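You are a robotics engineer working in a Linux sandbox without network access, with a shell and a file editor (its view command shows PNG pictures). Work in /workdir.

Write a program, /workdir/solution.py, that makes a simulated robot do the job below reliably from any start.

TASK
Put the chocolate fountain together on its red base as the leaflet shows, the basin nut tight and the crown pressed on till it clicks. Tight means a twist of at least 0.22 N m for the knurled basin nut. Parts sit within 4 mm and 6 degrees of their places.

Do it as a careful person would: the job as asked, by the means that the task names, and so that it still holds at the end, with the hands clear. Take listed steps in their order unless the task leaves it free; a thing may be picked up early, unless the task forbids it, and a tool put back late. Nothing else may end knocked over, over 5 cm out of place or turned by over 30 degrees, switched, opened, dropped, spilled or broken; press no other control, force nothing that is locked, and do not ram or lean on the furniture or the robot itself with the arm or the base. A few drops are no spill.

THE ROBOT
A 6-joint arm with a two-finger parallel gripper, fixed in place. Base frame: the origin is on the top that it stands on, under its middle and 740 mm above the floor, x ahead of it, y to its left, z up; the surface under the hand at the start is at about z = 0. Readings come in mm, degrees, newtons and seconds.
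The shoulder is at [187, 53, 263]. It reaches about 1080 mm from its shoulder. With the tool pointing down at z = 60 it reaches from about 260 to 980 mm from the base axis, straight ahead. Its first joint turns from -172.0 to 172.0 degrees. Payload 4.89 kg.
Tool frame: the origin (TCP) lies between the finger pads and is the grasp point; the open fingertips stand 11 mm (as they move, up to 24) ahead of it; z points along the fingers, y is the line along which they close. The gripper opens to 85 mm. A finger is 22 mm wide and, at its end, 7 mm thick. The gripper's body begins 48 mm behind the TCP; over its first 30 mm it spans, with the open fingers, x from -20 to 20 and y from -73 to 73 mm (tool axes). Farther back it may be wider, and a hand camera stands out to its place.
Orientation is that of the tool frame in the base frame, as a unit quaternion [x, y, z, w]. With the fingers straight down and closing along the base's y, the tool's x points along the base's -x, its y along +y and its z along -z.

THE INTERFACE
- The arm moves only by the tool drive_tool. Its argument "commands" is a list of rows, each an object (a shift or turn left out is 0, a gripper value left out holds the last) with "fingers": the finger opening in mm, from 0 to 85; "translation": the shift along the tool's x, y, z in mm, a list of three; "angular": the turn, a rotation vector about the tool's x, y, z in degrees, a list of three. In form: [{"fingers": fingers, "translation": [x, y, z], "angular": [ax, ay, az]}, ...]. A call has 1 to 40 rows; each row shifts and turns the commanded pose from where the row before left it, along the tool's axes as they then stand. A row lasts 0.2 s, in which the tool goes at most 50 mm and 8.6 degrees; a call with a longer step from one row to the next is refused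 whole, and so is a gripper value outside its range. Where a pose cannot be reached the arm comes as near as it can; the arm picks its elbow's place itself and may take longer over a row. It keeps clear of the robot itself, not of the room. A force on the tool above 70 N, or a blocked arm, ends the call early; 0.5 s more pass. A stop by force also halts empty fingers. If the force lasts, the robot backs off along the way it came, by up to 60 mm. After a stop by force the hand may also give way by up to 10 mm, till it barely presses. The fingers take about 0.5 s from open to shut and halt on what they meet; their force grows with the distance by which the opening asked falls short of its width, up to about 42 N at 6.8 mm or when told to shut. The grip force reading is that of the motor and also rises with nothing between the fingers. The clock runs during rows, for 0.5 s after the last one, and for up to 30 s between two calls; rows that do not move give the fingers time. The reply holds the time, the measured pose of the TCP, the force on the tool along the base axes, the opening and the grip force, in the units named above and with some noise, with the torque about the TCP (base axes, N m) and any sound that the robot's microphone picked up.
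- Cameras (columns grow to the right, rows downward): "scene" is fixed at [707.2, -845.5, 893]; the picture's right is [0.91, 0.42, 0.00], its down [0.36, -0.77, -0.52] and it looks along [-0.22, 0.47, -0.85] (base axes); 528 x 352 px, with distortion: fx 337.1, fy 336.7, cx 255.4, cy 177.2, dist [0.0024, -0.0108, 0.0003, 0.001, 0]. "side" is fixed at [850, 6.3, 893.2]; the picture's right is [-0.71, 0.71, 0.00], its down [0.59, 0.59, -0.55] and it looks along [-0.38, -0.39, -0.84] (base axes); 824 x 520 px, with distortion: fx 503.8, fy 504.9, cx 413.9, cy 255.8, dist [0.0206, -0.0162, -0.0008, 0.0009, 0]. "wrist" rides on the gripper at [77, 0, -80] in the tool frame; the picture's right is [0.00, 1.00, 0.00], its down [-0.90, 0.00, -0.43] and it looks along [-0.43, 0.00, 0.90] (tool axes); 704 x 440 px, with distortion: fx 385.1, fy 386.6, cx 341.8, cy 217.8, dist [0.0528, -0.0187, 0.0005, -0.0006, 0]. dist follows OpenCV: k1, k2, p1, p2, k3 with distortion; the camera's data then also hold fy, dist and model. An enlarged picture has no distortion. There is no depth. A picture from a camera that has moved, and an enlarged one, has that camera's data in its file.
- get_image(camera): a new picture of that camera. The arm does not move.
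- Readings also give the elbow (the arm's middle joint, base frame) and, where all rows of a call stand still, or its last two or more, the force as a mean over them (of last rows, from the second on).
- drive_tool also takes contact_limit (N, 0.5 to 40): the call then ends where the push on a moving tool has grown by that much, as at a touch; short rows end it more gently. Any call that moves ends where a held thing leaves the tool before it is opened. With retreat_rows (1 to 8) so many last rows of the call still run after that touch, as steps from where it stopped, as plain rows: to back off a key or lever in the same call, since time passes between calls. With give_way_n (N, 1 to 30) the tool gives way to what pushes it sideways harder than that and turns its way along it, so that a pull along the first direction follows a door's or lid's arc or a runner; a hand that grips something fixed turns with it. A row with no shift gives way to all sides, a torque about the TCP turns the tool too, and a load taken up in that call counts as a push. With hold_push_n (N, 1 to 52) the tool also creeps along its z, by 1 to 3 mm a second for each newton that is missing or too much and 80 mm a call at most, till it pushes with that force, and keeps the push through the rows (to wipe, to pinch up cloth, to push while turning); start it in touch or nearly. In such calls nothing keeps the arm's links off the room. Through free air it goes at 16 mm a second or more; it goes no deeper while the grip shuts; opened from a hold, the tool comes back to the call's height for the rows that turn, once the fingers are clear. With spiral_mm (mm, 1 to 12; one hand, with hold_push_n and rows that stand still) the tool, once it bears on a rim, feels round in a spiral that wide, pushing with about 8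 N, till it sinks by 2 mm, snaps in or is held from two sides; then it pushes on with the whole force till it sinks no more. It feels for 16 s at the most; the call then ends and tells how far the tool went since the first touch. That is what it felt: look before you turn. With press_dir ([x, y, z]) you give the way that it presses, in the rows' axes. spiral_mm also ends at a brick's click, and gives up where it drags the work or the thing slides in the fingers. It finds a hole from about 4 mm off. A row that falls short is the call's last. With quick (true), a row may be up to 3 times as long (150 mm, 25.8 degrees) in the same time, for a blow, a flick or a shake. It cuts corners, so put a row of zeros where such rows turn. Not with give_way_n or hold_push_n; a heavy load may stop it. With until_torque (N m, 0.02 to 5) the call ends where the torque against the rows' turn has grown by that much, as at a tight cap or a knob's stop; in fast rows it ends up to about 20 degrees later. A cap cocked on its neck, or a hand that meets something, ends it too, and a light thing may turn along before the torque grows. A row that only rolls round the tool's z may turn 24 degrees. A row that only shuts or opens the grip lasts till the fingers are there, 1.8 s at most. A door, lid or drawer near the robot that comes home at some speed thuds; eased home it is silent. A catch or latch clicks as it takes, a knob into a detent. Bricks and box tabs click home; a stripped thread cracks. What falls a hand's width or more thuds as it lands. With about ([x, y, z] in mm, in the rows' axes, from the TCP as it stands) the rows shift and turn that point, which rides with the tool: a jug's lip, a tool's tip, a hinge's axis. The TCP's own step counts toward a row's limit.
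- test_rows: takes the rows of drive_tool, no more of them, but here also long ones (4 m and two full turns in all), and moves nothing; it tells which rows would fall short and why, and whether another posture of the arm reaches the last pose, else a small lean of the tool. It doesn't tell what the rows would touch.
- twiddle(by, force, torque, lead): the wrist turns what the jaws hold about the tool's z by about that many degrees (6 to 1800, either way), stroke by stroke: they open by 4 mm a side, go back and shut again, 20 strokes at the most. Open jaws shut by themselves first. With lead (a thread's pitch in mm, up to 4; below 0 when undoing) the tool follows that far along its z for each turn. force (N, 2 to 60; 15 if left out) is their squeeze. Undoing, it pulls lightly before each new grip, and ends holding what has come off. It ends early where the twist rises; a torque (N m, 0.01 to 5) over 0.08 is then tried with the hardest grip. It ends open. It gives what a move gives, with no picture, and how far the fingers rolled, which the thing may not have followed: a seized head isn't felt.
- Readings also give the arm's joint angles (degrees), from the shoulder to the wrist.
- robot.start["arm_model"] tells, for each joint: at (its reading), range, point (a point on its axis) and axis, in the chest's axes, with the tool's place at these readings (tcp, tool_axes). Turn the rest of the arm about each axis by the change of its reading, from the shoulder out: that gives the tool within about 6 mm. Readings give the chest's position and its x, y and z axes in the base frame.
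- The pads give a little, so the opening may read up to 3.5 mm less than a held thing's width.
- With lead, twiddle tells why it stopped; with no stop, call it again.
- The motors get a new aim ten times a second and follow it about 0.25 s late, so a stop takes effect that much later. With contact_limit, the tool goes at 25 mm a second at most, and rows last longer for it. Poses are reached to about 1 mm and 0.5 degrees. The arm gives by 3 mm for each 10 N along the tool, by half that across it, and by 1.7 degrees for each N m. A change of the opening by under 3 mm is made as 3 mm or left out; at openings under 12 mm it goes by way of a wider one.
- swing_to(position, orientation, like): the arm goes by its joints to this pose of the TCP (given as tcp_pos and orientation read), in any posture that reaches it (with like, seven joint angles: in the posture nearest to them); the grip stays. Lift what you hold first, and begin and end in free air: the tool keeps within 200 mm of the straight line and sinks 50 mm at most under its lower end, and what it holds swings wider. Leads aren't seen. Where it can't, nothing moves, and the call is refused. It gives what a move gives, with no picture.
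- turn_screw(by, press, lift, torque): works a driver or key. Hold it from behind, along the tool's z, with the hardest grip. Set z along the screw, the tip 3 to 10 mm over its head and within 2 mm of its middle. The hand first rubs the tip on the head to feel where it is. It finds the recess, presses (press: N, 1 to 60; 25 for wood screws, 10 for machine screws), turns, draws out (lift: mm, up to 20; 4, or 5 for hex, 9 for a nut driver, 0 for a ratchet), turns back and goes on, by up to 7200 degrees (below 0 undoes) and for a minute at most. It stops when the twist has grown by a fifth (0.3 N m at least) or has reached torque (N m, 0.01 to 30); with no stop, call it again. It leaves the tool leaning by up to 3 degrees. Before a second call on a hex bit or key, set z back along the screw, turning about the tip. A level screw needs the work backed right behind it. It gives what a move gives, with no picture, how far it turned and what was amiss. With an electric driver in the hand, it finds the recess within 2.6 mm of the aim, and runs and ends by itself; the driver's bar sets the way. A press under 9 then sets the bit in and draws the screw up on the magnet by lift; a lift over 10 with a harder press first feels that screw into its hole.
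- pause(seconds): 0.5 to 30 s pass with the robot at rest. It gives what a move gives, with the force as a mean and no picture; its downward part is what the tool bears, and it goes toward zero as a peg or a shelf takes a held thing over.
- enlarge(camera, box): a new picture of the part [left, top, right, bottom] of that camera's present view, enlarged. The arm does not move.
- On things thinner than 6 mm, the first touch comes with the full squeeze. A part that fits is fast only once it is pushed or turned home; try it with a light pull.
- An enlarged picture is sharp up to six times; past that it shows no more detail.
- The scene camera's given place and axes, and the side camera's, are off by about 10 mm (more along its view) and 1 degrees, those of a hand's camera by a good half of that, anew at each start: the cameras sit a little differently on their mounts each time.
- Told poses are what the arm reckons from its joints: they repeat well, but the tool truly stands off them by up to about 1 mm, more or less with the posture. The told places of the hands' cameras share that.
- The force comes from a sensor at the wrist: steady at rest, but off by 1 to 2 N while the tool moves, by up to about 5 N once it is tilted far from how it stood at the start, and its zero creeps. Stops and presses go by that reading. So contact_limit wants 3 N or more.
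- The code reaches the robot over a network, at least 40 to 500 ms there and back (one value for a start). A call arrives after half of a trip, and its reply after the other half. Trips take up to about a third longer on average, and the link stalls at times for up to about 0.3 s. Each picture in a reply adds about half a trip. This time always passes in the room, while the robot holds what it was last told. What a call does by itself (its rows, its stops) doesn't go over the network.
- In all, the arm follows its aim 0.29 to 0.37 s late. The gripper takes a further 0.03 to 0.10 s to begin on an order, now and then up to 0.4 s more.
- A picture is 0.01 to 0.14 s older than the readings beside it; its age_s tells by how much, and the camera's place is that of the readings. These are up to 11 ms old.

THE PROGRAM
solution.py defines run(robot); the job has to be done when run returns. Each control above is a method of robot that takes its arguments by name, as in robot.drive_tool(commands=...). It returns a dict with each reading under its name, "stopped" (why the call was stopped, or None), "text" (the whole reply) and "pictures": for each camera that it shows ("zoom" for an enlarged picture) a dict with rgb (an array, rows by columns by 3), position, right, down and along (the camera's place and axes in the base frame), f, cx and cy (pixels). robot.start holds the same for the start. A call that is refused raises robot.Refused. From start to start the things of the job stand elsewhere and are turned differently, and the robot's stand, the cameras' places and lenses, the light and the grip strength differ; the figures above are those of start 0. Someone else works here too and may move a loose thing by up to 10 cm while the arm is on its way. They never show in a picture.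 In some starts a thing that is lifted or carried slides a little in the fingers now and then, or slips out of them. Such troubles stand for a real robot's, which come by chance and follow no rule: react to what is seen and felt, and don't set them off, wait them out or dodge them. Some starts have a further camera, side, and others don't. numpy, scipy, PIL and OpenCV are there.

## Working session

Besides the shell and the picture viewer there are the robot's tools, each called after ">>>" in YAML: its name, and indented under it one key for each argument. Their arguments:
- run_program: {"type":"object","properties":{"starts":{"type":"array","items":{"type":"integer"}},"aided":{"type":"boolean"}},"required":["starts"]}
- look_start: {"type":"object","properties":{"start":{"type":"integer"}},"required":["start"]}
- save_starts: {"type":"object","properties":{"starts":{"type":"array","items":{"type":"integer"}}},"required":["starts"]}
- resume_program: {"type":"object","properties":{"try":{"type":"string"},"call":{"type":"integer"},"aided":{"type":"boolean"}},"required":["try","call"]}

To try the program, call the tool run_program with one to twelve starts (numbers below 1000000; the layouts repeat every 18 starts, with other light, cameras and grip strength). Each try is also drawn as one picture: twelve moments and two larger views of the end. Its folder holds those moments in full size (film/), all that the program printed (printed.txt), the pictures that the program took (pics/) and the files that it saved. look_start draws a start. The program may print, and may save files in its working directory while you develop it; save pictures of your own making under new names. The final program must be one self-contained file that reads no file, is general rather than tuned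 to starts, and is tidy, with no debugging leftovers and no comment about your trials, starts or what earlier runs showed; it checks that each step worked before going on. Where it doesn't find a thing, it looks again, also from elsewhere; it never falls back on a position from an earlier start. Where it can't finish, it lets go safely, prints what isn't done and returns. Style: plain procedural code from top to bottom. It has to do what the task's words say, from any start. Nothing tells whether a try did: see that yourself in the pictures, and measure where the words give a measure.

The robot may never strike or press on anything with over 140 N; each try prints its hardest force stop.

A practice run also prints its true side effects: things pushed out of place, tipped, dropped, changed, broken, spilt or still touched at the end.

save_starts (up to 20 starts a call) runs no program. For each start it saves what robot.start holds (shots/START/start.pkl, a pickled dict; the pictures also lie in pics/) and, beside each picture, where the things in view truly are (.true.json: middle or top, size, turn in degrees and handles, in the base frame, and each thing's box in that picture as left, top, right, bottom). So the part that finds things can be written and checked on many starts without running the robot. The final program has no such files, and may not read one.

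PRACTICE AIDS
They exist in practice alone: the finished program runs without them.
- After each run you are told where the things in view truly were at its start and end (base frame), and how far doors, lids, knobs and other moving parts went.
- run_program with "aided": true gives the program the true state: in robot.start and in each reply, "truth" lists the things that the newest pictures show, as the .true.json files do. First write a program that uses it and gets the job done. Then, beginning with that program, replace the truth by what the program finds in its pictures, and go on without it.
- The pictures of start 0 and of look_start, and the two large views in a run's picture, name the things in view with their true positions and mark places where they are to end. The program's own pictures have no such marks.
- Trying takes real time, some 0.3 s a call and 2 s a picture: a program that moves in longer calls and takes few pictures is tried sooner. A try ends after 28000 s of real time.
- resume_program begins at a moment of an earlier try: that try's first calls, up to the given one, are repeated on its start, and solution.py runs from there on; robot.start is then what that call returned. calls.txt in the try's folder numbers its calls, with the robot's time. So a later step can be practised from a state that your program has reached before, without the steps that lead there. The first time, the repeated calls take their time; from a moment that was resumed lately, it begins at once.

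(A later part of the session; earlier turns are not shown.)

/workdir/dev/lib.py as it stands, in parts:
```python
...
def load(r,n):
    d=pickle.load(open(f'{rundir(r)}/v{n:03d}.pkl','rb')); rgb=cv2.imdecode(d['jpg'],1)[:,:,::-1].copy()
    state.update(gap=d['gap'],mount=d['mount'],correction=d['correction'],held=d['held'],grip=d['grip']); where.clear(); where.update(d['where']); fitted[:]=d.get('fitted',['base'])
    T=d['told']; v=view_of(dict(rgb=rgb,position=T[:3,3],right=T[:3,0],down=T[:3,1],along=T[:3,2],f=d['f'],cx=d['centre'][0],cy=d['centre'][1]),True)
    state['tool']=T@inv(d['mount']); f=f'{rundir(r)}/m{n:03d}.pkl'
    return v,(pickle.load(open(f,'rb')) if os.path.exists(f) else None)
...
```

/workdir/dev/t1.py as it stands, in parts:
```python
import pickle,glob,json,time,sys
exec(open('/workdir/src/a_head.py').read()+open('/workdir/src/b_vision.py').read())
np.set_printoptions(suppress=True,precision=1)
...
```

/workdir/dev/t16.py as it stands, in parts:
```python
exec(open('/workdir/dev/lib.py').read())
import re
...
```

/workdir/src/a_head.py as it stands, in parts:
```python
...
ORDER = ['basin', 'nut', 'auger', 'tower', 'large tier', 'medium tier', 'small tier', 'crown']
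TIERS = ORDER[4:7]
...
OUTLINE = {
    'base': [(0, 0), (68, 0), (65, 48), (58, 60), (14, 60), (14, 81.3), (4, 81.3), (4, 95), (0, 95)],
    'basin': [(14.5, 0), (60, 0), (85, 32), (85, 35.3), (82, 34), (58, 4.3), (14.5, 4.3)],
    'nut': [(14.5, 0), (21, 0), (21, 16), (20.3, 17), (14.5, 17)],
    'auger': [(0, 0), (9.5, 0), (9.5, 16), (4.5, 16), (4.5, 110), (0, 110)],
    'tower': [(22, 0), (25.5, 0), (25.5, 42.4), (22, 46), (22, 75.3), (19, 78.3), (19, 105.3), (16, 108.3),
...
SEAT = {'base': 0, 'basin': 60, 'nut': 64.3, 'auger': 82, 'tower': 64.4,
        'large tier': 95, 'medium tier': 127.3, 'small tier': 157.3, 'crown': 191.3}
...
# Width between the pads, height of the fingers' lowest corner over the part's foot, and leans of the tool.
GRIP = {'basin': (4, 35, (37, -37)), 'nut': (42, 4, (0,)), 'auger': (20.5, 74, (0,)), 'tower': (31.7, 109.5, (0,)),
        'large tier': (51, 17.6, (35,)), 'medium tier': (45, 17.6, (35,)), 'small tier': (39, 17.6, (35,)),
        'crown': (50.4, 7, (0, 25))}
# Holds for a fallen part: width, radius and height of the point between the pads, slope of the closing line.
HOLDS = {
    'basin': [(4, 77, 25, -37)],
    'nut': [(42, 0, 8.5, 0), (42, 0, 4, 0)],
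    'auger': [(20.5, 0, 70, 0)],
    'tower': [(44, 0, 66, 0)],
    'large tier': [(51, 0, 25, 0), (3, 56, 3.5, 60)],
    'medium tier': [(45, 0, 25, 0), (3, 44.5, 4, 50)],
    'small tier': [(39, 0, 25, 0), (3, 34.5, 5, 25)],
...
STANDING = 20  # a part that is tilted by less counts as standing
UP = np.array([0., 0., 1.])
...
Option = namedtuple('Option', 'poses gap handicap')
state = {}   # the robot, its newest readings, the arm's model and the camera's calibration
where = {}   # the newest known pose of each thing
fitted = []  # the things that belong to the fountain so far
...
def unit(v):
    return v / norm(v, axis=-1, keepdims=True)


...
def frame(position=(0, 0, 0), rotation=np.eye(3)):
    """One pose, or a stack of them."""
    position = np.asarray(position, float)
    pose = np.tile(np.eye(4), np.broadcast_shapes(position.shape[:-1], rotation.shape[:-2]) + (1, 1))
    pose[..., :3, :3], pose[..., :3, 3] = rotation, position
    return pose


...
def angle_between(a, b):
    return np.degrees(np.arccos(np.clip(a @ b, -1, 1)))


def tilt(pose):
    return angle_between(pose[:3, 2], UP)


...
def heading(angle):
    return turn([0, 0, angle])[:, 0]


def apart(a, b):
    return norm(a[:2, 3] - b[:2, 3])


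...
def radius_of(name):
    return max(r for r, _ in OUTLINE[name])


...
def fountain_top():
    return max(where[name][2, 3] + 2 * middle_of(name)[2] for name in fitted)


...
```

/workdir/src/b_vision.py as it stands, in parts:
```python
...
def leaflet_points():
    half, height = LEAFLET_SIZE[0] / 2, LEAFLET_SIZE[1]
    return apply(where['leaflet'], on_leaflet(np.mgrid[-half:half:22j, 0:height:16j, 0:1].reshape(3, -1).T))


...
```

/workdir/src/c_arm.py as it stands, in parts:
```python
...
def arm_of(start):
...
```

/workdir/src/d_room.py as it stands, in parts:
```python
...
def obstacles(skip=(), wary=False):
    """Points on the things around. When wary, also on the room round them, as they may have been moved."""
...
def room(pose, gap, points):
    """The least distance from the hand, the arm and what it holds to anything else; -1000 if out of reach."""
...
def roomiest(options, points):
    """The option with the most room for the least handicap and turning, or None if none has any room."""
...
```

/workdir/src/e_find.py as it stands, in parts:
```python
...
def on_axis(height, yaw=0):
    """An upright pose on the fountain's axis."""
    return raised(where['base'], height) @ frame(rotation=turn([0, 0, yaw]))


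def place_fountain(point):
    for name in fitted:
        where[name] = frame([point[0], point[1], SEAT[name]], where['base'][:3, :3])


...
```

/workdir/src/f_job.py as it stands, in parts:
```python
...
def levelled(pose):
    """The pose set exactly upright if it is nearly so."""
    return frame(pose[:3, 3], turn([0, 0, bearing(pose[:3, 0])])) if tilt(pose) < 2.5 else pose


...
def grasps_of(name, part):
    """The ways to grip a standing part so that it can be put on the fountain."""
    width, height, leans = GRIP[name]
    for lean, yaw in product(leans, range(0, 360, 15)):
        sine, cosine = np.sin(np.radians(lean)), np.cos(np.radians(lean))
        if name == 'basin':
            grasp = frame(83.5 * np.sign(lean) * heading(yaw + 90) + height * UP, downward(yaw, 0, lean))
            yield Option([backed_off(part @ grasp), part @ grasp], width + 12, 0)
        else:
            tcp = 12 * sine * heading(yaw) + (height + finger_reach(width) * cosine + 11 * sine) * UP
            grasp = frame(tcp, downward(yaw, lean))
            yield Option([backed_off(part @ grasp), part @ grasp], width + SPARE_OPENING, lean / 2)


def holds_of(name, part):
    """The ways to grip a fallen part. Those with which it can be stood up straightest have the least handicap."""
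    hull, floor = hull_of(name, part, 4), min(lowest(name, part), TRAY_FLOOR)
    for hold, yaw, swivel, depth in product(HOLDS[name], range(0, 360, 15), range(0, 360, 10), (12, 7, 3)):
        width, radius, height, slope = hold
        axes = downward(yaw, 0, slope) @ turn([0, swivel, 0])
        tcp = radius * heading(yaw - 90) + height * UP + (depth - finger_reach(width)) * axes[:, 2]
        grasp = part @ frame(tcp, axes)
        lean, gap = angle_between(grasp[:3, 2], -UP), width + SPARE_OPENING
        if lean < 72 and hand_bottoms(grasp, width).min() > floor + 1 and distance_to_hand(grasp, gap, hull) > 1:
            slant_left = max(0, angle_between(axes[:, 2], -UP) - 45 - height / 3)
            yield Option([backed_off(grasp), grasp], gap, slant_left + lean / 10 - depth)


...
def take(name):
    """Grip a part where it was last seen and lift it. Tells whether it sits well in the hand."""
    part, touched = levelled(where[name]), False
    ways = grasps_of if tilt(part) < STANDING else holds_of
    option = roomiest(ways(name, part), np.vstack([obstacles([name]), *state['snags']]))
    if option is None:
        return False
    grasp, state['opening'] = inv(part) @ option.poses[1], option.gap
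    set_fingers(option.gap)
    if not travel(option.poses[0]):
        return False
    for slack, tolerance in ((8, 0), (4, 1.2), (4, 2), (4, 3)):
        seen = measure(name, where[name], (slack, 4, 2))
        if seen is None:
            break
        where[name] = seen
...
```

>>> run_program:
  starts: [61,62,63,64,65,66,67,68,69,70,71,86]
  aided: true

```text
start 61: the program ran to its end; ended at 635 s after 288 calls; force stops 0; side effects: none; picture: runs/028_start61/film.png
truly, at the start (base frame, mm): fountain base middle [428.0, -447.0, 48.0], turned -143.0 degrees; fountain basin middle [508.0, -705.0, 22.0], turned 93.0 degrees; fountain auger middle [370.0, -706.0, 59.0], turned 93.0 degrees; fountain tower middle [380.0, -791.0, 72.0], turned 93.0 degrees; large fountain tier middle [437.0, -122.0, 19.0], turned 84.0 degrees; medium fountain tier middle [553.0, -256.0, 19.0], turned 84.0 degrees; small fountain tier middle [583.0, -124.0, 19.0], turned 84.0 degrees; knurled basin nut middle [374.0, -626.0, 13.0], turned 93.0 degrees; fountain crown middle [391.0, -272.0, 15.0], turned 94.0 degrees; chocolate fountain leaflet middle [166.0, -403.0, 133.0], turned 94.0 degrees; basin draining tray middle [468.0, -707.0, 7.0], turned 93.0 degrees; tier draining tray middle [490.0, -184.0, 6.0], turned 84.0 degrees
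truly, at the end (base frame, mm): fountain base middle [426.0, -444.0, 48.0], turned -143.0 degrees; fountain basin middle [426.0, -444.0, 78.0], turned 79.0 degrees; fountain auger middle [426.0, -444.0, 137.0], turned 126.0 degrees; fountain tower middle [427.0, -444.0, 132.0], turned 69.0 degrees; large fountain tier middle [427.0, -445.0, 110.0], turned 60.0 degrees; medium fountain tier middle [426.0, -444.0, 142.0], turned 76.0 degrees; small fountain tier middle [427.0, -444.0, 172.0], turned 60.0 degrees; knurled basin nut middle [426.0, -444.0, 72.0], turned 99.0 degrees; fountain crown middle [427.0, -444.0, 202.0], turned 116.0 degrees; chocolate fountain leaflet middle [166.0, -403.0, 133.0], turned 94.0 degrees
The fountain is assembled.

start 62: the program ran to its end; ended at 582 s after 283 calls; force stops 0; side effects: none; picture: runs/028_start62/film.png
truly, at the start (base frame, mm): fountain base middle [497.0, -409.0, 48.0], turned -68.0 degrees; fountain basin middle [518.0, -697.0, 22.0], turned 79.0 degrees; fountain auger middle [383.0, -666.0, 59.0], turned 79.0 degrees; fountain tower middle [373.0, -751.0, 72.0], turned 79.0 degrees; large fountain tier middle [405.0, -102.0, 19.0], turned 86.0 degrees; medium fountain tier middle [526.0, -231.0, 19.0], turned 86.0 degrees; small fountain tier middle [563.0, -111.0, 19.0], turned 51.0 degrees; knurled basin nut middle [406.0, -589.0, 13.0], turned 79.0 degrees; fountain crown middle [417.0, -230.0, 15.0], turned 114.0 degrees; chocolate fountain leaflet middle [152.0, -385.0, 133.0], turned 79.0 degrees
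truly, at the end (base frame, mm): fountain base middle [495.0, -407.0, 48.0], turned -68.0 degrees; fountain basin middle [495.0, -408.0, 78.0], turned 74.0 degrees; fountain auger middle [495.0, -407.0, 137.0], turned 113.0 degrees; fountain tower middle [495.0, -408.0, 132.0], turned 77.0 degrees; large fountain tier middle [495.0, -408.0, 109.0], turned 79.0 degrees; medium fountain tier middle [495.0, -408.0, 142.0], turned 79.0 degrees; small fountain tier middle [495.0, -408.0, 172.0], turned 48.0 degrees; knurled basin nut middle [495.0, -407.0, 72.0], turned 84.0 degrees; fountain crown middle [495.0, -408.0, 202.0], turned 137.0 degrees; chocolate fountain leaflet middle [152.0, -385.0, 133.0], turned 79.0 degrees; basin draining tray middle [478.0, -689.0, 7.0], turned 79.0 degrees
The fountain is assembled.

start 63: the program ran to its end; ended at 675 s after 275 calls; force stops 0; side effects: none; picture: runs/028_start63/film.png
truly, at the start (base frame, mm): fountain base middle [431.0, -417.0, 48.0], turned 164.0 degrees; fountain basin middle [501.0, -692.0, 22.0], turned 93.0 degrees; fountain auger middle [363.0, -694.0, 59.0], turned 93.0 degrees; fountain tower middle [373.0, -779.0, 72.0], turned 93.0 degrees; large fountain tier middle [441.0, -196.0, 19.0], turned -86.0 degrees; medium fountain tier middle [589.0, -197.0, 19.0], turned 23.0 degrees; small fountain tier middle [591.0, -80.0, 19.0], turned 89.0 degrees; knurled basin nut middle [366.0, -614.0, 13.0], turned 93.0 degrees; fountain crown middle [531.0, 13.0, 11.0], turned -179.0 degrees; tier draining tray middle [505.0, -149.0, 6.0], turned 89.0 degrees
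truly, at the end (base frame, mm): fountain base middle [429.0, -414.0, 48.0], turned 164.0 degrees; fountain basin middle [429.0, -414.0, 78.0], turned 77.0 degrees; fountain auger middle [429.0, -414.0, 137.0], turned 74.0 degrees; fountain tower middle [428.0, -414.0, 132.0], turned 77.0 degrees; large fountain tier middle [428.0, -414.0, 110.0], turned -88.0 degrees; medium fountain tier middle [428.0, -414.0, 142.0], turned 7.0 degrees; small fountain tier middle [428.0, -414.0, 172.0], turned 58.0 degrees; knurled basin nut middle [429.0, -414.0, 72.0], turned 112.0 degrees; fountain crown middle [428.0, -414.0, 202.0], turned 120.0 degrees; chocolate fountain leaflet middle [183.0, -463.0, 133.0], turned 91.0 degrees; basin draining tray middle [461.0, -694.0, 7.0], turned 93.0 degrees
The fountain is assembled.

start 64: the program ran to its end; ended at 596 s after 306 calls; force stops 0; side effects: none; picture: runs/028_start64/film.png
truly, at the start (base frame, mm): fountain base middle [412.0, -463.0, 48.0], turned -8.0 degrees; fountain basin middle [457.0, -738.0, 22.0], turned 95.0 degrees; fountain auger middle [319.0, -746.0, 59.0], turned 95.0 degrees; fountain tower middle [333.0, -830.0, 72.0], turned 95.0 degrees; large fountain tier middle [394.0, -148.0, 19.0], turned 86.0 degrees; medium fountain tier middle [515.0, -276.0, 19.0], turned 86.0 degrees; small fountain tier middle [539.0, -142.0, 19.0], turned 86.0 degrees; knurled basin nut middle [320.0, -665.0, 13.0], turned 95.0 degrees; fountain crown middle [419.0, -284.0, 15.0], turned 15.0 degrees; chocolate fountain leaflet middle [138.0, -443.0, 133.0], turned 86.0 degrees
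truly, at the end (base frame, mm): fountain base middle [412.0, -461.0, 48.0], turned -9.0 degrees; fountain basin middle [412.0, -461.0, 78.0], turned 81.0 degrees; fountain auger middle [412.0, -461.0, 137.0], turned 81.0 degrees; fountain tower middle [412.0, -460.0, 132.0], turned 66.0 degrees; large fountain tier middle [412.0, -460.0, 110.0], turned 77.0 degrees; medium fountain tier middle [412.0, -461.0, 142.0], turned 78.0 degrees; small fountain tier middle [412.0, -460.0, 172.0], turned 55.0 degrees; knurled basin nut middle [412.0, -461.0, 72.0], turned 113.0 degrees; fountain crown middle [412.0, -460.0, 202.0], turned -24.0 degrees; chocolate fountain leaflet middle [138.0, -443.0, 133.0], turned 86.0 degrees; tier draining tray middle [450.0, -206.0, 6.0], turned 86.0 degrees
The fountain is assembled.

start 65: the program ran to its end; ended at 576 s after 288 calls; force stops 0; side effects: none; picture: runs/028_start65/film.png
truly, at the start (base frame, mm): fountain base middle [457.0, -412.0, 48.0], turned -145.0 degrees; fountain basin middle [519.0, -679.0, 22.0], turned 84.0 degrees; fountain auger middle [382.0, -660.0, 59.0], turned 84.0 degrees; fountain tower middle [379.0, -745.0, 72.0], turned 84.0 degrees; large fountain tier middle [430.0, -54.0, 19.0], turned 87.0 degrees; medium fountain tier middle [561.0, -192.0, 19.0], turned -96.0 degrees; small fountain tier middle [562.0, -63.0, 19.0], turned 158.0 degrees; knurled basin nut middle [398.0, -581.0, 13.0], turned 84.0 degrees; fountain crown middle [414.0, -203.0, 15.0], turned -15.0 degrees; tier draining tray middle [487.0, -112.0, 6.0], turned 87.0 degrees
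truly, at the end (base frame, mm): fountain base middle [456.0, -411.0, 48.0], turned -146.0 degrees; fountain basin middle [456.0, -411.0, 78.0], turned 69.0 degrees; fountain auger middle [456.0, -411.0, 137.0], turned 33.0 degrees; fountain tower middle [456.0, -411.0, 132.0], turned 73.0 degrees; large fountain tier middle [456.0, -411.0, 109.0], turned 75.0 degrees; medium fountain tier middle [456.0, -411.0, 142.0], turned -108.0 degrees; small fountain tier middle [456.0, -411.0, 172.0], turned 131.0 degrees; knurled basin nut middle [456.0, -411.0, 72.0], turned 31.0 degrees; fountain crown middle [456.0, -411.0, 202.0], turned 2.0 degrees; chocolate fountain leaflet middle [177.0, -429.0, 133.0], turned 87.0 degrees; basin draining tray middle [479.0, -675.0, 7.0], turned 84.0 degrees
The fountain is assembled.

start 66: the program ran to its end; ended at 626 s after 286 calls; force stops 0; side effects: none; picture: runs/028_start66/film.png
truly, at the start (base frame, mm): fountain base middle [526.0, -378.0, 48.0], turned 171.0 degrees; fountain basin middle [540.0, -691.0, 22.0], turned 90.0 degrees; fountain auger middle [402.0, -685.0, 59.0], turned 90.0 degrees; fountain tower middle [408.0, -770.0, 72.0], turned 90.0 degrees; large fountain tier middle [413.0, -37.0, 19.0], turned 84.0 degrees; medium fountain tier middle [531.0, -169.0, 19.0], turned 84.0 degrees; small fountain tier middle [559.0, -36.0, 19.0], turned 84.0 degrees; knurled basin nut middle [410.0, -605.0, 13.0], turned 90.0 degrees; fountain crown middle [391.0, -188.0, 15.0], turned -103.0 degrees; tier draining tray middle [468.0, -97.0, 6.0], turned 84.0 degrees
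truly, at the end (base frame, mm): fountain base middle [525.0, -376.0, 48.0], turned 171.0 degrees; fountain basin middle [524.0, -376.0, 78.0], turned 92.0 degrees; fountain auger middle [525.0, -376.0, 137.0], turned 81.0 degrees; fountain tower middle [525.0, -376.0, 132.0], turned 80.0 degrees; large fountain tier middle [525.0, -377.0, 110.0], turned 75.0 degrees; medium fountain tier middle [525.0, -377.0, 142.0], turned 76.0 degrees; small fountain tier middle [525.0, -377.0, 172.0], turned 63.0 degrees; knurled basin nut middle [525.0, -376.0, 72.0], turned 109.0 degrees; fountain crown middle [525.0, -376.0, 202.0], turned -67.0 degrees; chocolate fountain leaflet middle [169.0, -454.0, 133.0], turned 91.0 degrees; basin draining tray middle [500.0, -690.0, 7.0], turned 90.0 degrees
The fountain is assembled.

start 67: the program ran to its end; ended at 635 s after 307 calls; force stops 0; side effects: none; picture: runs/028_start67/film.png
truly, at the start (base frame, mm): fountain base middle [619.0, 9.0, 48.0], turned -87.0 degrees; fountain basin middle [477.0, -220.0, 22.0], turned 46.0 degrees; fountain auger middle [381.0, -120.0, 59.0], turned 46.0 degrees; fountain tower middle [326.0, -185.0, 72.0], turned 46.0 degrees; large fountain tier middle [782.0, 297.0, 19.0], turned 67.0 degrees; medium fountain tier middle [779.0, 105.0, 19.0], turned -130.0 degrees; small fountain tier middle [924.0, 193.0, 19.0], turned -57.0 degrees; knurled basin nut middle [443.0, -69.0, 13.0], turned 46.0 degrees; fountain crown middle [691.0, 189.0, 15.0], turned 49.0 degrees; chocolate fountain leaflet middle [456.0, 282.0, 133.0], turned 46.0 degrees; tier draining tray middle [796.0, 197.0, 6.0], turned 49.0 degrees; basin draining tray middle [448.0, -192.0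, 7.0], turned 46.0 degrees
truly, at the end (base frame, mm): fountain base middle [617.0, 9.0, 48.0], turned -87.0 degrees; fountain basin middle [617.0, 9.0, 78.0], turned 63.0 degrees; fountain auger middle [617.0, 9.0, 137.0], turned 93.0 degrees; fountain tower middle [617.0, 10.0, 132.0], turned 108.0 degrees; large fountain tier middle [617.0, 9.0, 110.0], turned 10.0 degrees; medium fountain tier middle [617.0, 10.0, 142.0], turned -161.0 degrees; small fountain tier middle [617.0, 10.0, 172.0], turned -41.0 degrees; knurled basin nut middle [617.0, 9.0, 72.0], turned 20.0 degrees; fountain crown middle [617.0, 10.0, 202.0], turned 52.0 degrees; chocolate fountain leaflet middle [456.0, 282.0, 133.0], turned 46.0 degrees; tier draining tray middle [796.0, 197.0, 6.0], turned 49.0 degrees
The fountain is assembled.

start 68: the program ran to its end; ended at 633 s after 278 calls; force stops 0; side effects: none; picture: runs/028_start68/film.png
truly, at the start (base frame, mm): fountain base middle [687.0, 30.0, 48.0], turned 68.0 degrees; fountain basin middle [529.0, -235.0, 22.0], turned 42.0 degrees; fountain auger middle [441.0, -129.0, 59.0], turned 42.0 degrees; fountain tower middle [382.0, -190.0, 72.0], turned 42.0 degrees; large fountain tier middle [915.0, 292.0, 19.0], turned 42.0 degrees; medium fountain tier middle [911.0, 93.0, 19.0], turned 134.0 degrees; small fountain tier middle [988.0, 162.0, 19.0], turned -48.0 degrees; knurled basin nut middle [506.0, -82.0, 13.0], turned 42.0 degrees; fountain crown middle [847.0, 197.0, 15.0], turned -3.0 degrees; bread crumbs canister middle [283.0, 636.0, 285.0], turned 154.0 degrees; chocolate fountain leaflet middle [500.0, 252.0, 133.0], turned 51.0 degrees; rice vinegar bottle middle [35.0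, 389.0, 320.0], turned 124.0 degrees
truly, at the end (base frame, mm): fountain base middle [685.0, 31.0, 48.0], turned 68.0 degrees; fountain basin middle [685.0, 31.0, 78.0], turned 58.0 degrees; fountain auger middle [685.0, 32.0, 137.0], turned 68.0 degrees; fountain tower middle [686.0, 31.0, 132.0], turned 127.0 degrees; large fountain tier middle [686.0, 30.0, 110.0], turned -10.0 degrees; medium fountain tier middle [686.0, 31.0, 142.0], turned 97.0 degrees; small fountain tier middle [686.0, 31.0, 172.0], turned -85.0 degrees; knurled basin nut middle [685.0, 31.0, 72.0], turned 77.0 degrees; fountain crown middle [686.0, 31.0, 202.0], turned -40.0 degrees; chocolate fountain leaflet middle [500.0, 252.0, 133.0], turned 51.0 degrees; basin draining tray middle [503.0, -206.0, 7.0], turned 42.0 degrees
The fountain is assembled.

start 69: the program ran to its end; ended at 582 s after 287 calls; force stops 0; side effects: none; picture: runs/028_start69/film.png
truly, at the start (base frame, mm): fountain base middle [676.0, -3.0, 48.0], turned 47.0 degrees; fountain basin middle [518.0, -191.0, 22.0], turned 44.0 degrees; fountain auger middle [426.0, -89.0, 59.0], turned 44.0 degrees; fountain tower middle [369.0, -152.0, 72.0], turned 44.0 degrees; large fountain tier middle [877.0, 300.0, 19.0], turned 54.0 degrees; medium fountain tier middle [911.0, 127.0, 19.0], turned 54.0 degrees; small fountain tier middle [978.0, 207.0, 19.0], turned -131.0 degrees; knurled basin nut middle [489.0, -39.0, 13.0], turned 44.0 degrees; fountain crown middle [759.0, 220.0, 15.0], turned -82.0 degrees; chocolate fountain leaflet middle [520.0, 287.0, 133.0], turned 35.0 degrees; bread crumbs canister middle [283.0, 636.0, 285.0], turned 154.0 degrees; rice vinegar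 bottle middle [35.0, 389.0, 320.0], turned 124.0 degrees
truly, at the end (base frame, mm): fountain base middle [673.0, -2.0, 48.0], turned 47.0 degrees; fountain basin middle [673.0, -1.0, 78.0], turned 42.0 degrees; fountain auger middle [673.0, -2.0, 137.0], turned 44.0 degrees; fountain tower middle [673.0, -1.0, 132.0], turned 117.0 degrees; large fountain tier middle [673.0, -1.0, 109.0], turned 58.0 degrees; medium fountain tier middle [673.0, -1.0, 142.0], turned 87.0 degrees; small fountain tier middle [673.0, -1.0, 172.0], turned -108.0 degrees; knurled basin nut middle [673.0, -2.0, 72.0], turned 79.0 degrees; fountain crown middle [673.0, -1.0, 202.0], turned -78.0 degrees; chocolate fountain leaflet middle [520.0, 287.0, 133.0], turned 35.0 degrees; basin draining tray middle [491.0, -163.0, 7.0], turned 44.0 degrees
The fountain is assembled.

start 70: the program ran to its end; ended at 668 s after 327 calls; force stops 0; side effects: none; picture: runs/028_start70/film.png
truly, at the start (base frame, mm): fountain base middle [452.0, -408.0, 48.0], turned -151.0 degrees; fountain basin middle [525.0, -666.0, 22.0], turned 88.0 degrees; fountain auger middle [388.0, -656.0, 59.0], turned 88.0 degrees; fountain tower middle [390.0, -741.0, 72.0], turned 88.0 degrees; large fountain tier middle [398.0, -55.0, 19.0], turned 95.0 degrees; medium fountain tier middle [556.0, -179.0, 19.0], turned 177.0 degrees; small fountain tier middle [541.0, -28.0, 19.0], turned 95.0 degrees; knurled basin nut middle [399.0, -576.0, 13.0], turned 88.0 degrees; fountain crown middle [372.0, -175.0, 15.0], turned -96.0 degrees; tier draining tray middle [463.0, -105.0, 6.0], turned 95.0 degrees
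truly, at the end (base frame, mm): fountain base middle [391.0, -436.0, 48.0], turned -151.0 degrees; fountain basin middle [391.0, -435.0, 78.0], turned 60.0 degrees; fountain auger middle [391.0, -436.0, 137.0], turned 119.0 degrees; fountain tower middle [391.0, -437.0, 132.0], turned 72.0 degrees; large fountain tier middle [392.0, -436.0, 110.0], turned 79.0 degrees; medium fountain tier middle [392.0, -437.0, 142.0], turned 160.0 degrees; small fountain tier middle [391.0, -437.0, 172.0], turned 64.0 degrees; knurled basin nut middle [391.0, -436.0, 72.0], turned 78.0 degrees; fountain crown middle [391.0, -437.0, 202.0], turned -83.0 degrees; chocolate fountain leaflet middle [176.0, -489.0, 133.0], turned 96.0 degrees; basin draining tray middle [485.0, -665.0, 7.0], turned 88.0 degrees
The fountain is assembled.

start 71: the program ran to its end; ended at 185 s after 127 calls; force stops 0; side effects: none; picture: runs/028_start71/film.png
truly, at the start (base frame, mm): fountain base middle [374.0, -471.0, 48.0], turned 80.0 degrees; fountain basin middle [428.0, -740.0, 22.0], turned 95.0 degrees; fountain auger middle [290.0, -748.0, 59.0], turned 95.0 degrees; fountain tower middle [304.0, -832.0, 72.0], turned 95.0 degrees; large fountain tier middle [310.0, -140.0, 19.0], turned 90.0 degrees; medium fountain tier middle [457.0, -274.0, 19.0], turned -103.0 degrees; small fountain tier middle [465.0, -112.0, 19.0], turned -49.0 degrees; knurled basin nut middle [290.0, -667.0, 13.0], turned 95.0 degrees; fountain crown middle [291.0, -305.0, 15.0], turned -133.0 degrees; tier draining tray middle [370.0, -195.0, 6.0], turned 90.0 degrees
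truly, at the end (base frame, mm): fountain base middle [374.0, -471.0, 48.0], turned 80.0 degrees; fountain basin middle [375.0, -471.0, 78.0], turned 83.0 degrees; fountain auger middle [290.0, -748.0, 59.0], turned 95.0 degrees; fountain tower middle [304.0, -832.0, 72.0], turned 95.0 degrees; large fountain tier middle [310.0, -140.0, 19.0], turned 90.0 degrees; medium fountain tier middle [457.0, -274.0, 19.0], turned -103.0 degrees; small fountain tier middle [465.0, -112.0, 19.0], turned -49.0 degrees; knurled basin nut middle [331.0, -740.0, 13.0], turned 98.0 degrees; fountain crown middle [291.0, -305.0, 15.0], turned -133.0 degrees; basin draining tray middle [388.0, -743.0, 7.0], turned 95.0 degrees
Not done: nut, auger, tower, large tier, medium tier, small tier, crown

start 86: the program ran to its end; ended at 716 s after 295 calls; force stops 0; side effects: none; picture: runs/028_start86/film.png
truly, at the start (base frame, mm): fountain base middle [687.0, 30.0, 48.0], turned 68.0 degrees; fountain basin middle [529.0, -235.0, 22.0], turned 42.0 degrees; fountain auger middle [441.0, -129.0, 59.0], turned 42.0 degrees; fountain tower middle [382.0, -190.0, 72.0], turned 42.0 degrees; large fountain tier middle [915.0, 292.0, 19.0], turned 42.0 degrees; medium fountain tier middle [911.0, 93.0, 19.0], turned 134.0 degrees; small fountain tier middle [988.0, 162.0, 19.0], turned -48.0 degrees; knurled basin nut middle [506.0, -82.0, 13.0], turned 42.0 degrees; fountain crown middle [847.0, 197.0, 15.0], turned -3.0 degrees; chocolate fountain leaflet middle [500.0, 252.0, 133.0], turned 51.0 degrees; basin draining tray middle [503.0, -206.0, 7.0], turned 42.0 degrees
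truly, at the end (base frame, mm): fountain base middle [686.0, 30.0, 48.0], turned 68.0 degrees; fountain basin middle [685.0, 31.0, 78.0], turned 71.0 degrees; fountain auger middle [686.0, 30.0, 137.0], turned 66.0 degrees; fountain tower middle [685.0, 31.0, 132.0], turned 124.0 degrees; large fountain tier middle [685.0, 31.0, 110.0], turned -7.0 degrees; medium fountain tier middle [685.0, 31.0, 142.0], turned 96.0 degrees; small fountain tier middle [685.0, 31.0, 172.0], turned -26.0 degrees; knurled basin nut middle [686.0, 30.0, 72.0], turned 17.0 degrees; fountain crown middle [685.0, 31.0, 202.0], turned 4.0 degrees; chocolate fountain leaflet middle [500.0, 252.0, 133.0], turned 51.0 degrees; tier draining tray middle [914.0, 210.0, 6.0], turned 42.0 degrees
The fountain is assembled.
```

```bash
cd /workdir; sed -n '/fit_part nut/,$p' runs/028_start71/log.txt | cut -c1-175 | head -36; for d in runs/028_*; do echo $d $(grep '  twist' $d/log.txt | awk '{print $3}'); done
```

```text
  90.6 fit_part nut
  90.6  search ['nut']
  94.5   travel True [ 335. -639.  312.] room 199 j [-81.  29.  73.  98.  81.  69.] gap 15.8
  94.5   v31 tower q 1.00 [ 303.3 -829.6    3.3] ax [-0.  -0.3] yaw -0 d [-0.1 -0.5 -1. ] | true [304.0, -832.0] z [4.0, 139.0] tilt 0 yaw 95.0
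  94.5   v32 nut q 0.96 [ 290.7 -665.3    3.5] ax [ 0.2 -0.1] yaw 0 d [ 0.3 -0.3  1. ] | true [290.0, -667.0] z [4.0, 21.0] tilt 0 yaw 95.0
  94.5   v33 auger q 0.89 [ 290.1 -745.4    4.2] ax [ 0.  -0.2] yaw 100 d [-0.1 -0.6 -0.8] | true [290.0, -748.0] z [4.0, 114.0] tilt 0 yaw 95.0
  94.5  = search True
  94.5  take nut
 105.8   travel True [ 291. -665.   85.] room 45 j [-82.  43.  87. 129.  90. 158.] gap 59.1
 105.8   v34 nut q 0.00 [ 290.7 -665.3    3.5] ax [ 0.2 -0.1] yaw 0 d [0. 0. 0.] | true [316.0, -713.0] z [4.0, 21.0] tilt 0 yaw 98.0
 108.0  = take False
 108.0  search ['nut']
 110.6   travel True [ 317. -708.  312.] room 175 j [-81.  31.  72. 113.  86. 159.] gap 59.1
 110.6   v36 tower q 0.98 [ 304.1 -829.4    4. ] ax [-0.2 -0.3] yaw -0 d [ 0.   0.5 -0.6] | true [304.0, -832.0] z [4.0, 139.0] tilt 0 yaw 95.0
 110.6   v37 nut q 1.00 [ 331.9 -738.     3.5] ax [ 0.1 -0.1] yaw 0 d [-0.2 -0.1  1.9] | true [331.0, -740.0] z [4.0, 21.0] tilt 0 yaw 98.0
 110.6   MOVED nut 84
 110.6   v38 auger q 0.82 [ 290.6 -745.4    3.5] ax [-0.1 -0.3] yaw 95 d [-0.5  0.5 -1.7] | true [290.0, -748.0] z [4.0, 114.0] tilt 0 yaw 95.0
 110.6  = search True
 110.6  take nut
 110.6  = take False
 110.6  search ['nut']
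 117.1   travel True [ 358. -781.  312.] room 155 j [-79.  44.  51. 104.  87. 161.] gap 59.1
 117.1   v40 tower q 0.99 [ 304.8 -829.2    4.3] ax [-0.2 -0.3] yaw -0 d [0.1 0.5 0.2] | true [304.0, -832.0] z [4.0, 139.0] tilt 0 yaw 95.0
 117.1   v41 nut q 1.00 [ 332.5 -737.4    3.6] ax [-0.  -0.4] yaw -0 d [-0.  -0.5  2. ] | true [331.0, -740.0] z [4.0, 21.0] tilt 0 yaw 98.0
 117.1   v42 auger q 0.83 [ 291.4 -745.1    3.7] ax [-0.2 -0.3] yaw 95 d [-0.2  0.3 -0.7] | true [290.0, -748.0] z [4.0, 114.0] tilt 0 yaw 95.0
 117.1  = search True
 117.1  take nut
 117.1  = take False
 117.1  search ['nut']
 123.6   travel True [ 359. -781.  312.] room 154 j [-79.  44.  52. 105.  86. 161.] gap 59.1
 123.6   v44 tower q 0.98 [ 305.1 -829.2    4.3] ax [-0.2 -0.3] yaw -0 d [ 0.1  0.6 -0. ] | true [304.0, -832.0] z [4.0, 139.0] tilt 0 yaw 95.0
 123.6   v45 nut q 1.00 [ 332.7 -737.4    3.8] ax [-0.  -0.4] yaw -0 d [-0.1 -0.5  2.4] | true [331.0, -740.0] z [4.0, 21.0] tilt 0 yaw 98.0
 123.6   v46 auger q 0.82 [ 291.6 -745.1    4. ] ax [-0.2 -0.3] yaw 95 d [ 0.2 -0.1  0.8] | true [290.0, -748.0] z [4.0, 114.0] tilt 0 yaw 95.0
 123.6  = search True
 123.6  take nut
 123.6  = take False
runs/028_start61 0.13 0.2 0.24 0.27 0.25 0.13 0.08 0.35 0.38
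runs/028_start62 0.04 0.05 0.25 0.3 0.32 0.38
runs/028_start63 0.19 0.34 0.39 0.41
runs/028_start64 0.41 0.56
runs/028_start65 0.25 0.29 0.47 0.44
runs/028_start66 0.14 0.2 0.19 0.14 0.15 0.18 0.3 0.33 0.32 0.41 0.49
runs/028_start67 0.26 0.24 0.37 0.49
runs/028_start68 0.42 0.4
runs/028_start69 0.26 0.21 0.32 0.43
runs/028_start70 0.09 0.26 0.37 0.41
runs/028_start71
runs/028_start86 0.4 0.43
```

View /workdir/runs/028_start71/film.png

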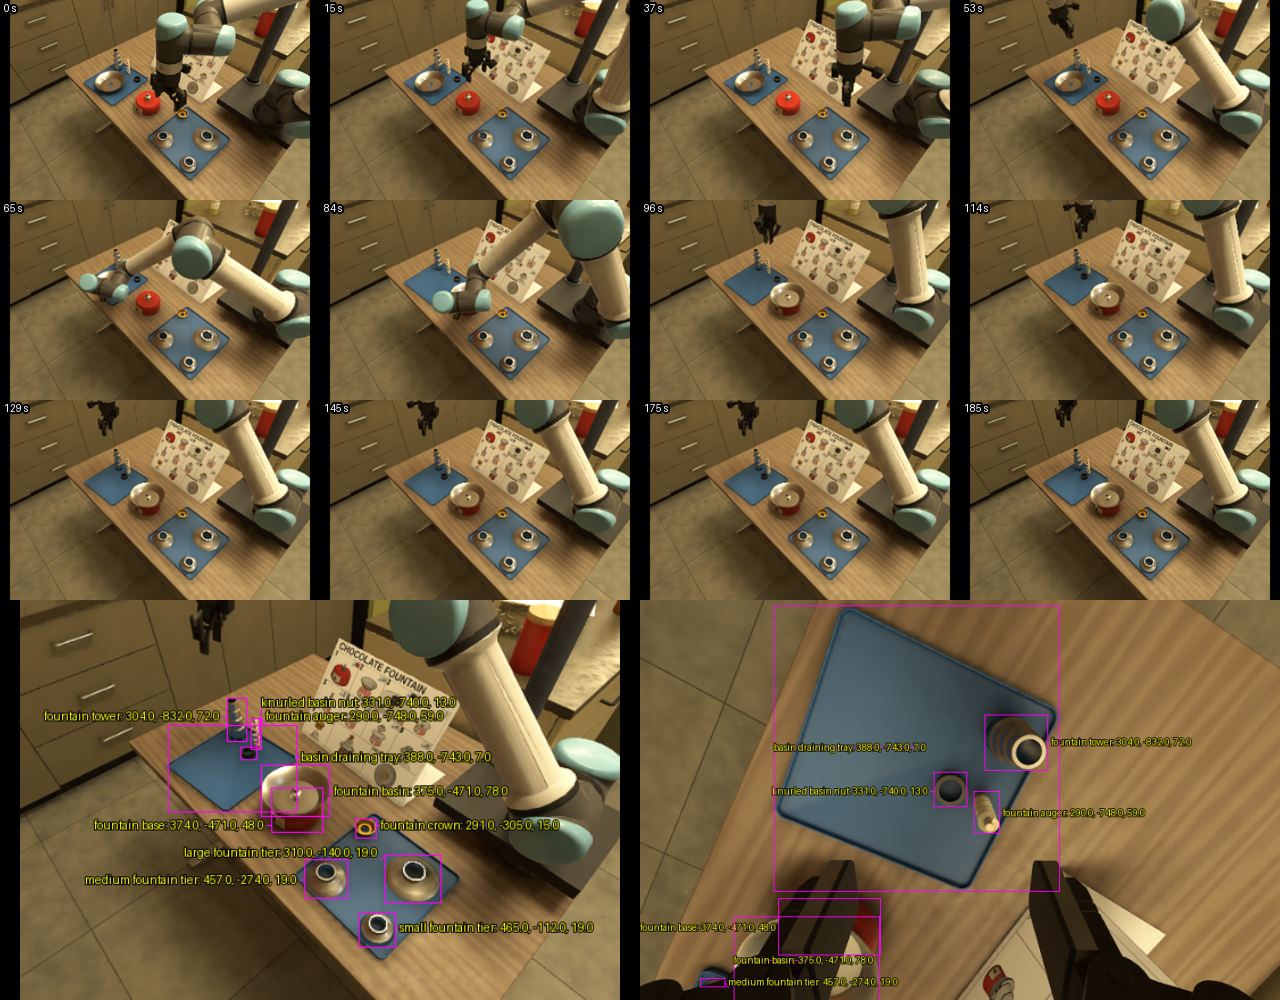

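```bash
cd /workdir; cat > dev/t18.py <<'E'
exec(open('/workdir/dev/lib.py').read())
exec(sys.argv[2] if len(sys.argv)>2 else '')
rng=np.random.default_rng(0); L={}
for d in sorted(glob.glob('/workdir/runs/02[45]_start*')):
    n=int(d.split('start')[1])
    for f in sorted(glob.glob(d+'/v*.pkl'))[15:45]:
        w=pickle.load(open(f,'rb'))
        if len(w['where'])==10 and w['held'] is None and w['fitted']==['base']: L[n%18]=w['where']; break
state.update(held=None,gap=85,snags=[])
for name in sys.argv[1].split(','):
    bad=[];bad2=[];n=0; rooms=[]; leans=[]
    for lay,W in L.items():
        s=pickle.load(open(f'/workdir/shots/{lay}/start.pkl','rb')); state['arm']=arm_of(s); state['joints']=np.array([0,25,95,120,90,0.])
        for rep in range(12):
            where.clear(); where.update(W); fitted[:]=['base']+ORDER[:ORDER.index(name)]; place_fountain(W['base'][:3,3]); state['held']=None
            while True:
                T=frame(heading(rng.uniform(0,360))*rng.uniform(25,100))@W[name]
                if all(apart(T,p)>radius_of(name)+radius_of(o)+5 for o,p in where.items() if o in OUTLINE and o!=name and (o=='base' or o not in fitted)) and norm(leaflet_points()[:22*16:16,:2]-T[:2,3],axis=1).min()>radius_of(name)+10: break
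            where[name]=T; n+=1
            o=roomiest(grasps_of(name,levelled(T)),obstacles([name]))
            if o is None:
                near=min((apart(T,p),k) for k,p in where.items() if k in OUTLINE and k!=name); bad.append((lay,round(near[0]),near[1],round(norm(T[:2,3]-[187,53])))); continue
            rooms.append(min(room(p,o.gap,obstacles([name])) for p in o.poses)); leans.append(round(angle_between(o.poses[1][:3,2],-UP)))
            state['held']=name; state['grip']=inv(o.poses[1])@T; top=fountain_top(); opts=[]
            for yaw in range(0,360,90 if name=='auger' else 15):
                hover, seat = (on_axis(z, yaw) @ inv(state['grip']) for z in (top + 5, SEAT[name]))
                aside = unit((on_axis(0) - hover @ w['mount'])[:3, 3] * [1, 1, 0]) * (0 if name in TIERS else 30)
                opts.append(Option([frame(aside + 20 * UP) @ hover, hover, seat], o.gap, 0))
            if roomiest(opts,obstacles([name,*fitted])) is None: bad2.append(lay)
    print(name,n,'no grasp',len(bad),bad[:14],'no place',bad2,'room pct',np.percentile(rooms,[2,10,50]),{k:leans.count(k) for k in set(leans)},flush=True)
E
time (python3 dev/t18.py 'basin,nut,auger,tower' & python3 dev/t18.py 'large tier,medium tier,small tier,crown'; wait)
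```

```text
large tier 216 no grasp 0 [] no place [] room pct [34.2  35.99 44.51] {35: 216}
basin 216 no grasp 0 [] no place [] room pct [38.89 39.33 39.71] {37: 216}
medium tier 216 no grasp 0 [] no place [] room pct [34.65 36.74 48.41] {35: 216}
nut 216 no grasp 41 [(1, 36, 'auger', 728), (1, 45, 'auger', 708), (1, 51, 'auger', 707), (2, 50, 'auger', 801), (2, 51, 'auger', 744), (2, 90, 'auger', 736), (3, 50, 'auger', 720), (3, 42, 'auger', 750), (4, 51, 'auger', 747), (4, 51, 'auger', 737), (5, 48, 'auger', 748), (7, 50, 'auger', 734), (7, 79, 'auger', 721), (7, 72, 'auger', 718)] no place [] room pct [ 0.75  4.52 14.88] {0: 175}
small tier 216 no grasp 0 [] no place [] room pct [27.89 37.63 49.05] {35: 216}
auger 216 no grasp 2 [(13, 91, 'tower', 200), (15, 92, 'tower', 188)] no place [] room pct [12.37 20.56 39.34] {0: 214}
crown 216 no grasp 0 [] no place [] room pct [23.84 33.73 54.4 ] {0: 178, 25: 38}
tower 216 no grasp 18 [(1, 473, 'auger', 923), (1, 442, 'auger', 910), (2, 407, 'auger', 950), (2, 392, 'auger', 941), (3, 434, 'auger', 914), (4, 457, 'auger', 932), (5, 447, 'auger', 944), (5, 440, 'auger', 934), (6, 430, 'auger', 940), (7, 372, 'auger', 909), (7, 414, 'auger', 940), (10, 426, 'auger', 960), (10, 412, 'auger', 953), (12, 451, 'auger', 908)] no place [] room pct [ 71.17  81.66 114.41] {0: 198}
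real	2m45.628s
user	5m23.285s
sys	0m0.159s
```

```bash
cd /workdir; sed -i 's|width + SPARE_OPENING, lean / 2)|width + SPARE_OPENING, 0.6 * abs(lean))|' src/f_job.py; time (python3 dev/t18.py 'nut' "GRIP['nut']=(42,4,(0,20,-20,35))" & python3 dev/t18.py 'auger,tower' "GRIP['auger']=(20.5,74,(0,20));GRIP['tower']=(31.7,109.5,(0,20,35))"; wait)
```

```text
auger 216 no grasp 0 [] no place [] room pct [12.8  19.9  39.26] {0: 216}
tower 216 no grasp 0 [] no place [] room pct [ 68.4   78.34 103.94] {0: 184, 20: 32}
nut 216 no grasp 1 [(0, 41, 'auger', 698)] no place [] room pct [ 3.56 12.09 30.76] {0: 82, 35: 18, 20: 115}
real	1m9.047s
user	2m16.658s
sys	0m0.096s
```

```bash
cd /workdir; python3 - <<'E'
p='src/a_head.py'; s=open(p).read()
old=s[s.index("GRIP = {"):s.index("# Holds for a fallen")]
new='''GRIP = {
    'basin': (4, 35, (37, -37)),
    'nut': (42, 4, (0, 20, 35)),
    'auger': (20.5, 74, (0, 20)),
    'tower': (31.7, 109.5, (0, 20)),
    'large tier': (51, 17.6, (35,)),
    'medium tier': (45, 17.6, (35,)),
    'small tier': (39, 17.6, (35,)),
    'crown': (50.4, 7, (0, 25)),
}
'''
s=s.replace(old,new).replace("# Holds for a fallen part: width,","# Holds for an awkward part: width,"); open(p,'w').write(s)
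p='src/f_job.py'; s=open(p).read()
s=s.replace('0.6 * abs(lean))','0.6 * lean)')
old=s[s.index("    ways = grasps_of if"):s.index("    if option is None:\n        return False\n    grasp, state")]
new='''    points = np.vstack([obstacles([name]), *state['snags']])
    option = roomiest(grasps_of(name, part), points) if tilt(part) < STANDING else None
    option = option or roomiest(holds_of(name, part), points)
'''
s=s.replace(old,new).replace('"""The ways to grip a fallen part. Those with which it can be stood up straightest have the least handicap."""','"""The ways to grip a fallen or hemmed-in part. Those that can stand it up straightest have the least handicap."""')
open(p,'w').write(s)
E
awk 'length>120' src/*.py
cat > /tmp/s2.py <<'E'
_find_base0 = find_base
def find_base():
    r = _find_base0(); x = where['base'][0, 3]
    if x > 380: GRIP['nut'] = (42, 4, (20,) if x > 470 else (35,)); GRIP['tower'] = (31.7, 109.5, (20,)); GRIP['auger'] = (20.5, 74, (20,))
    return r
E
dev/build.sh /tmp/s2.py
```

```text
1401 solution.py
```

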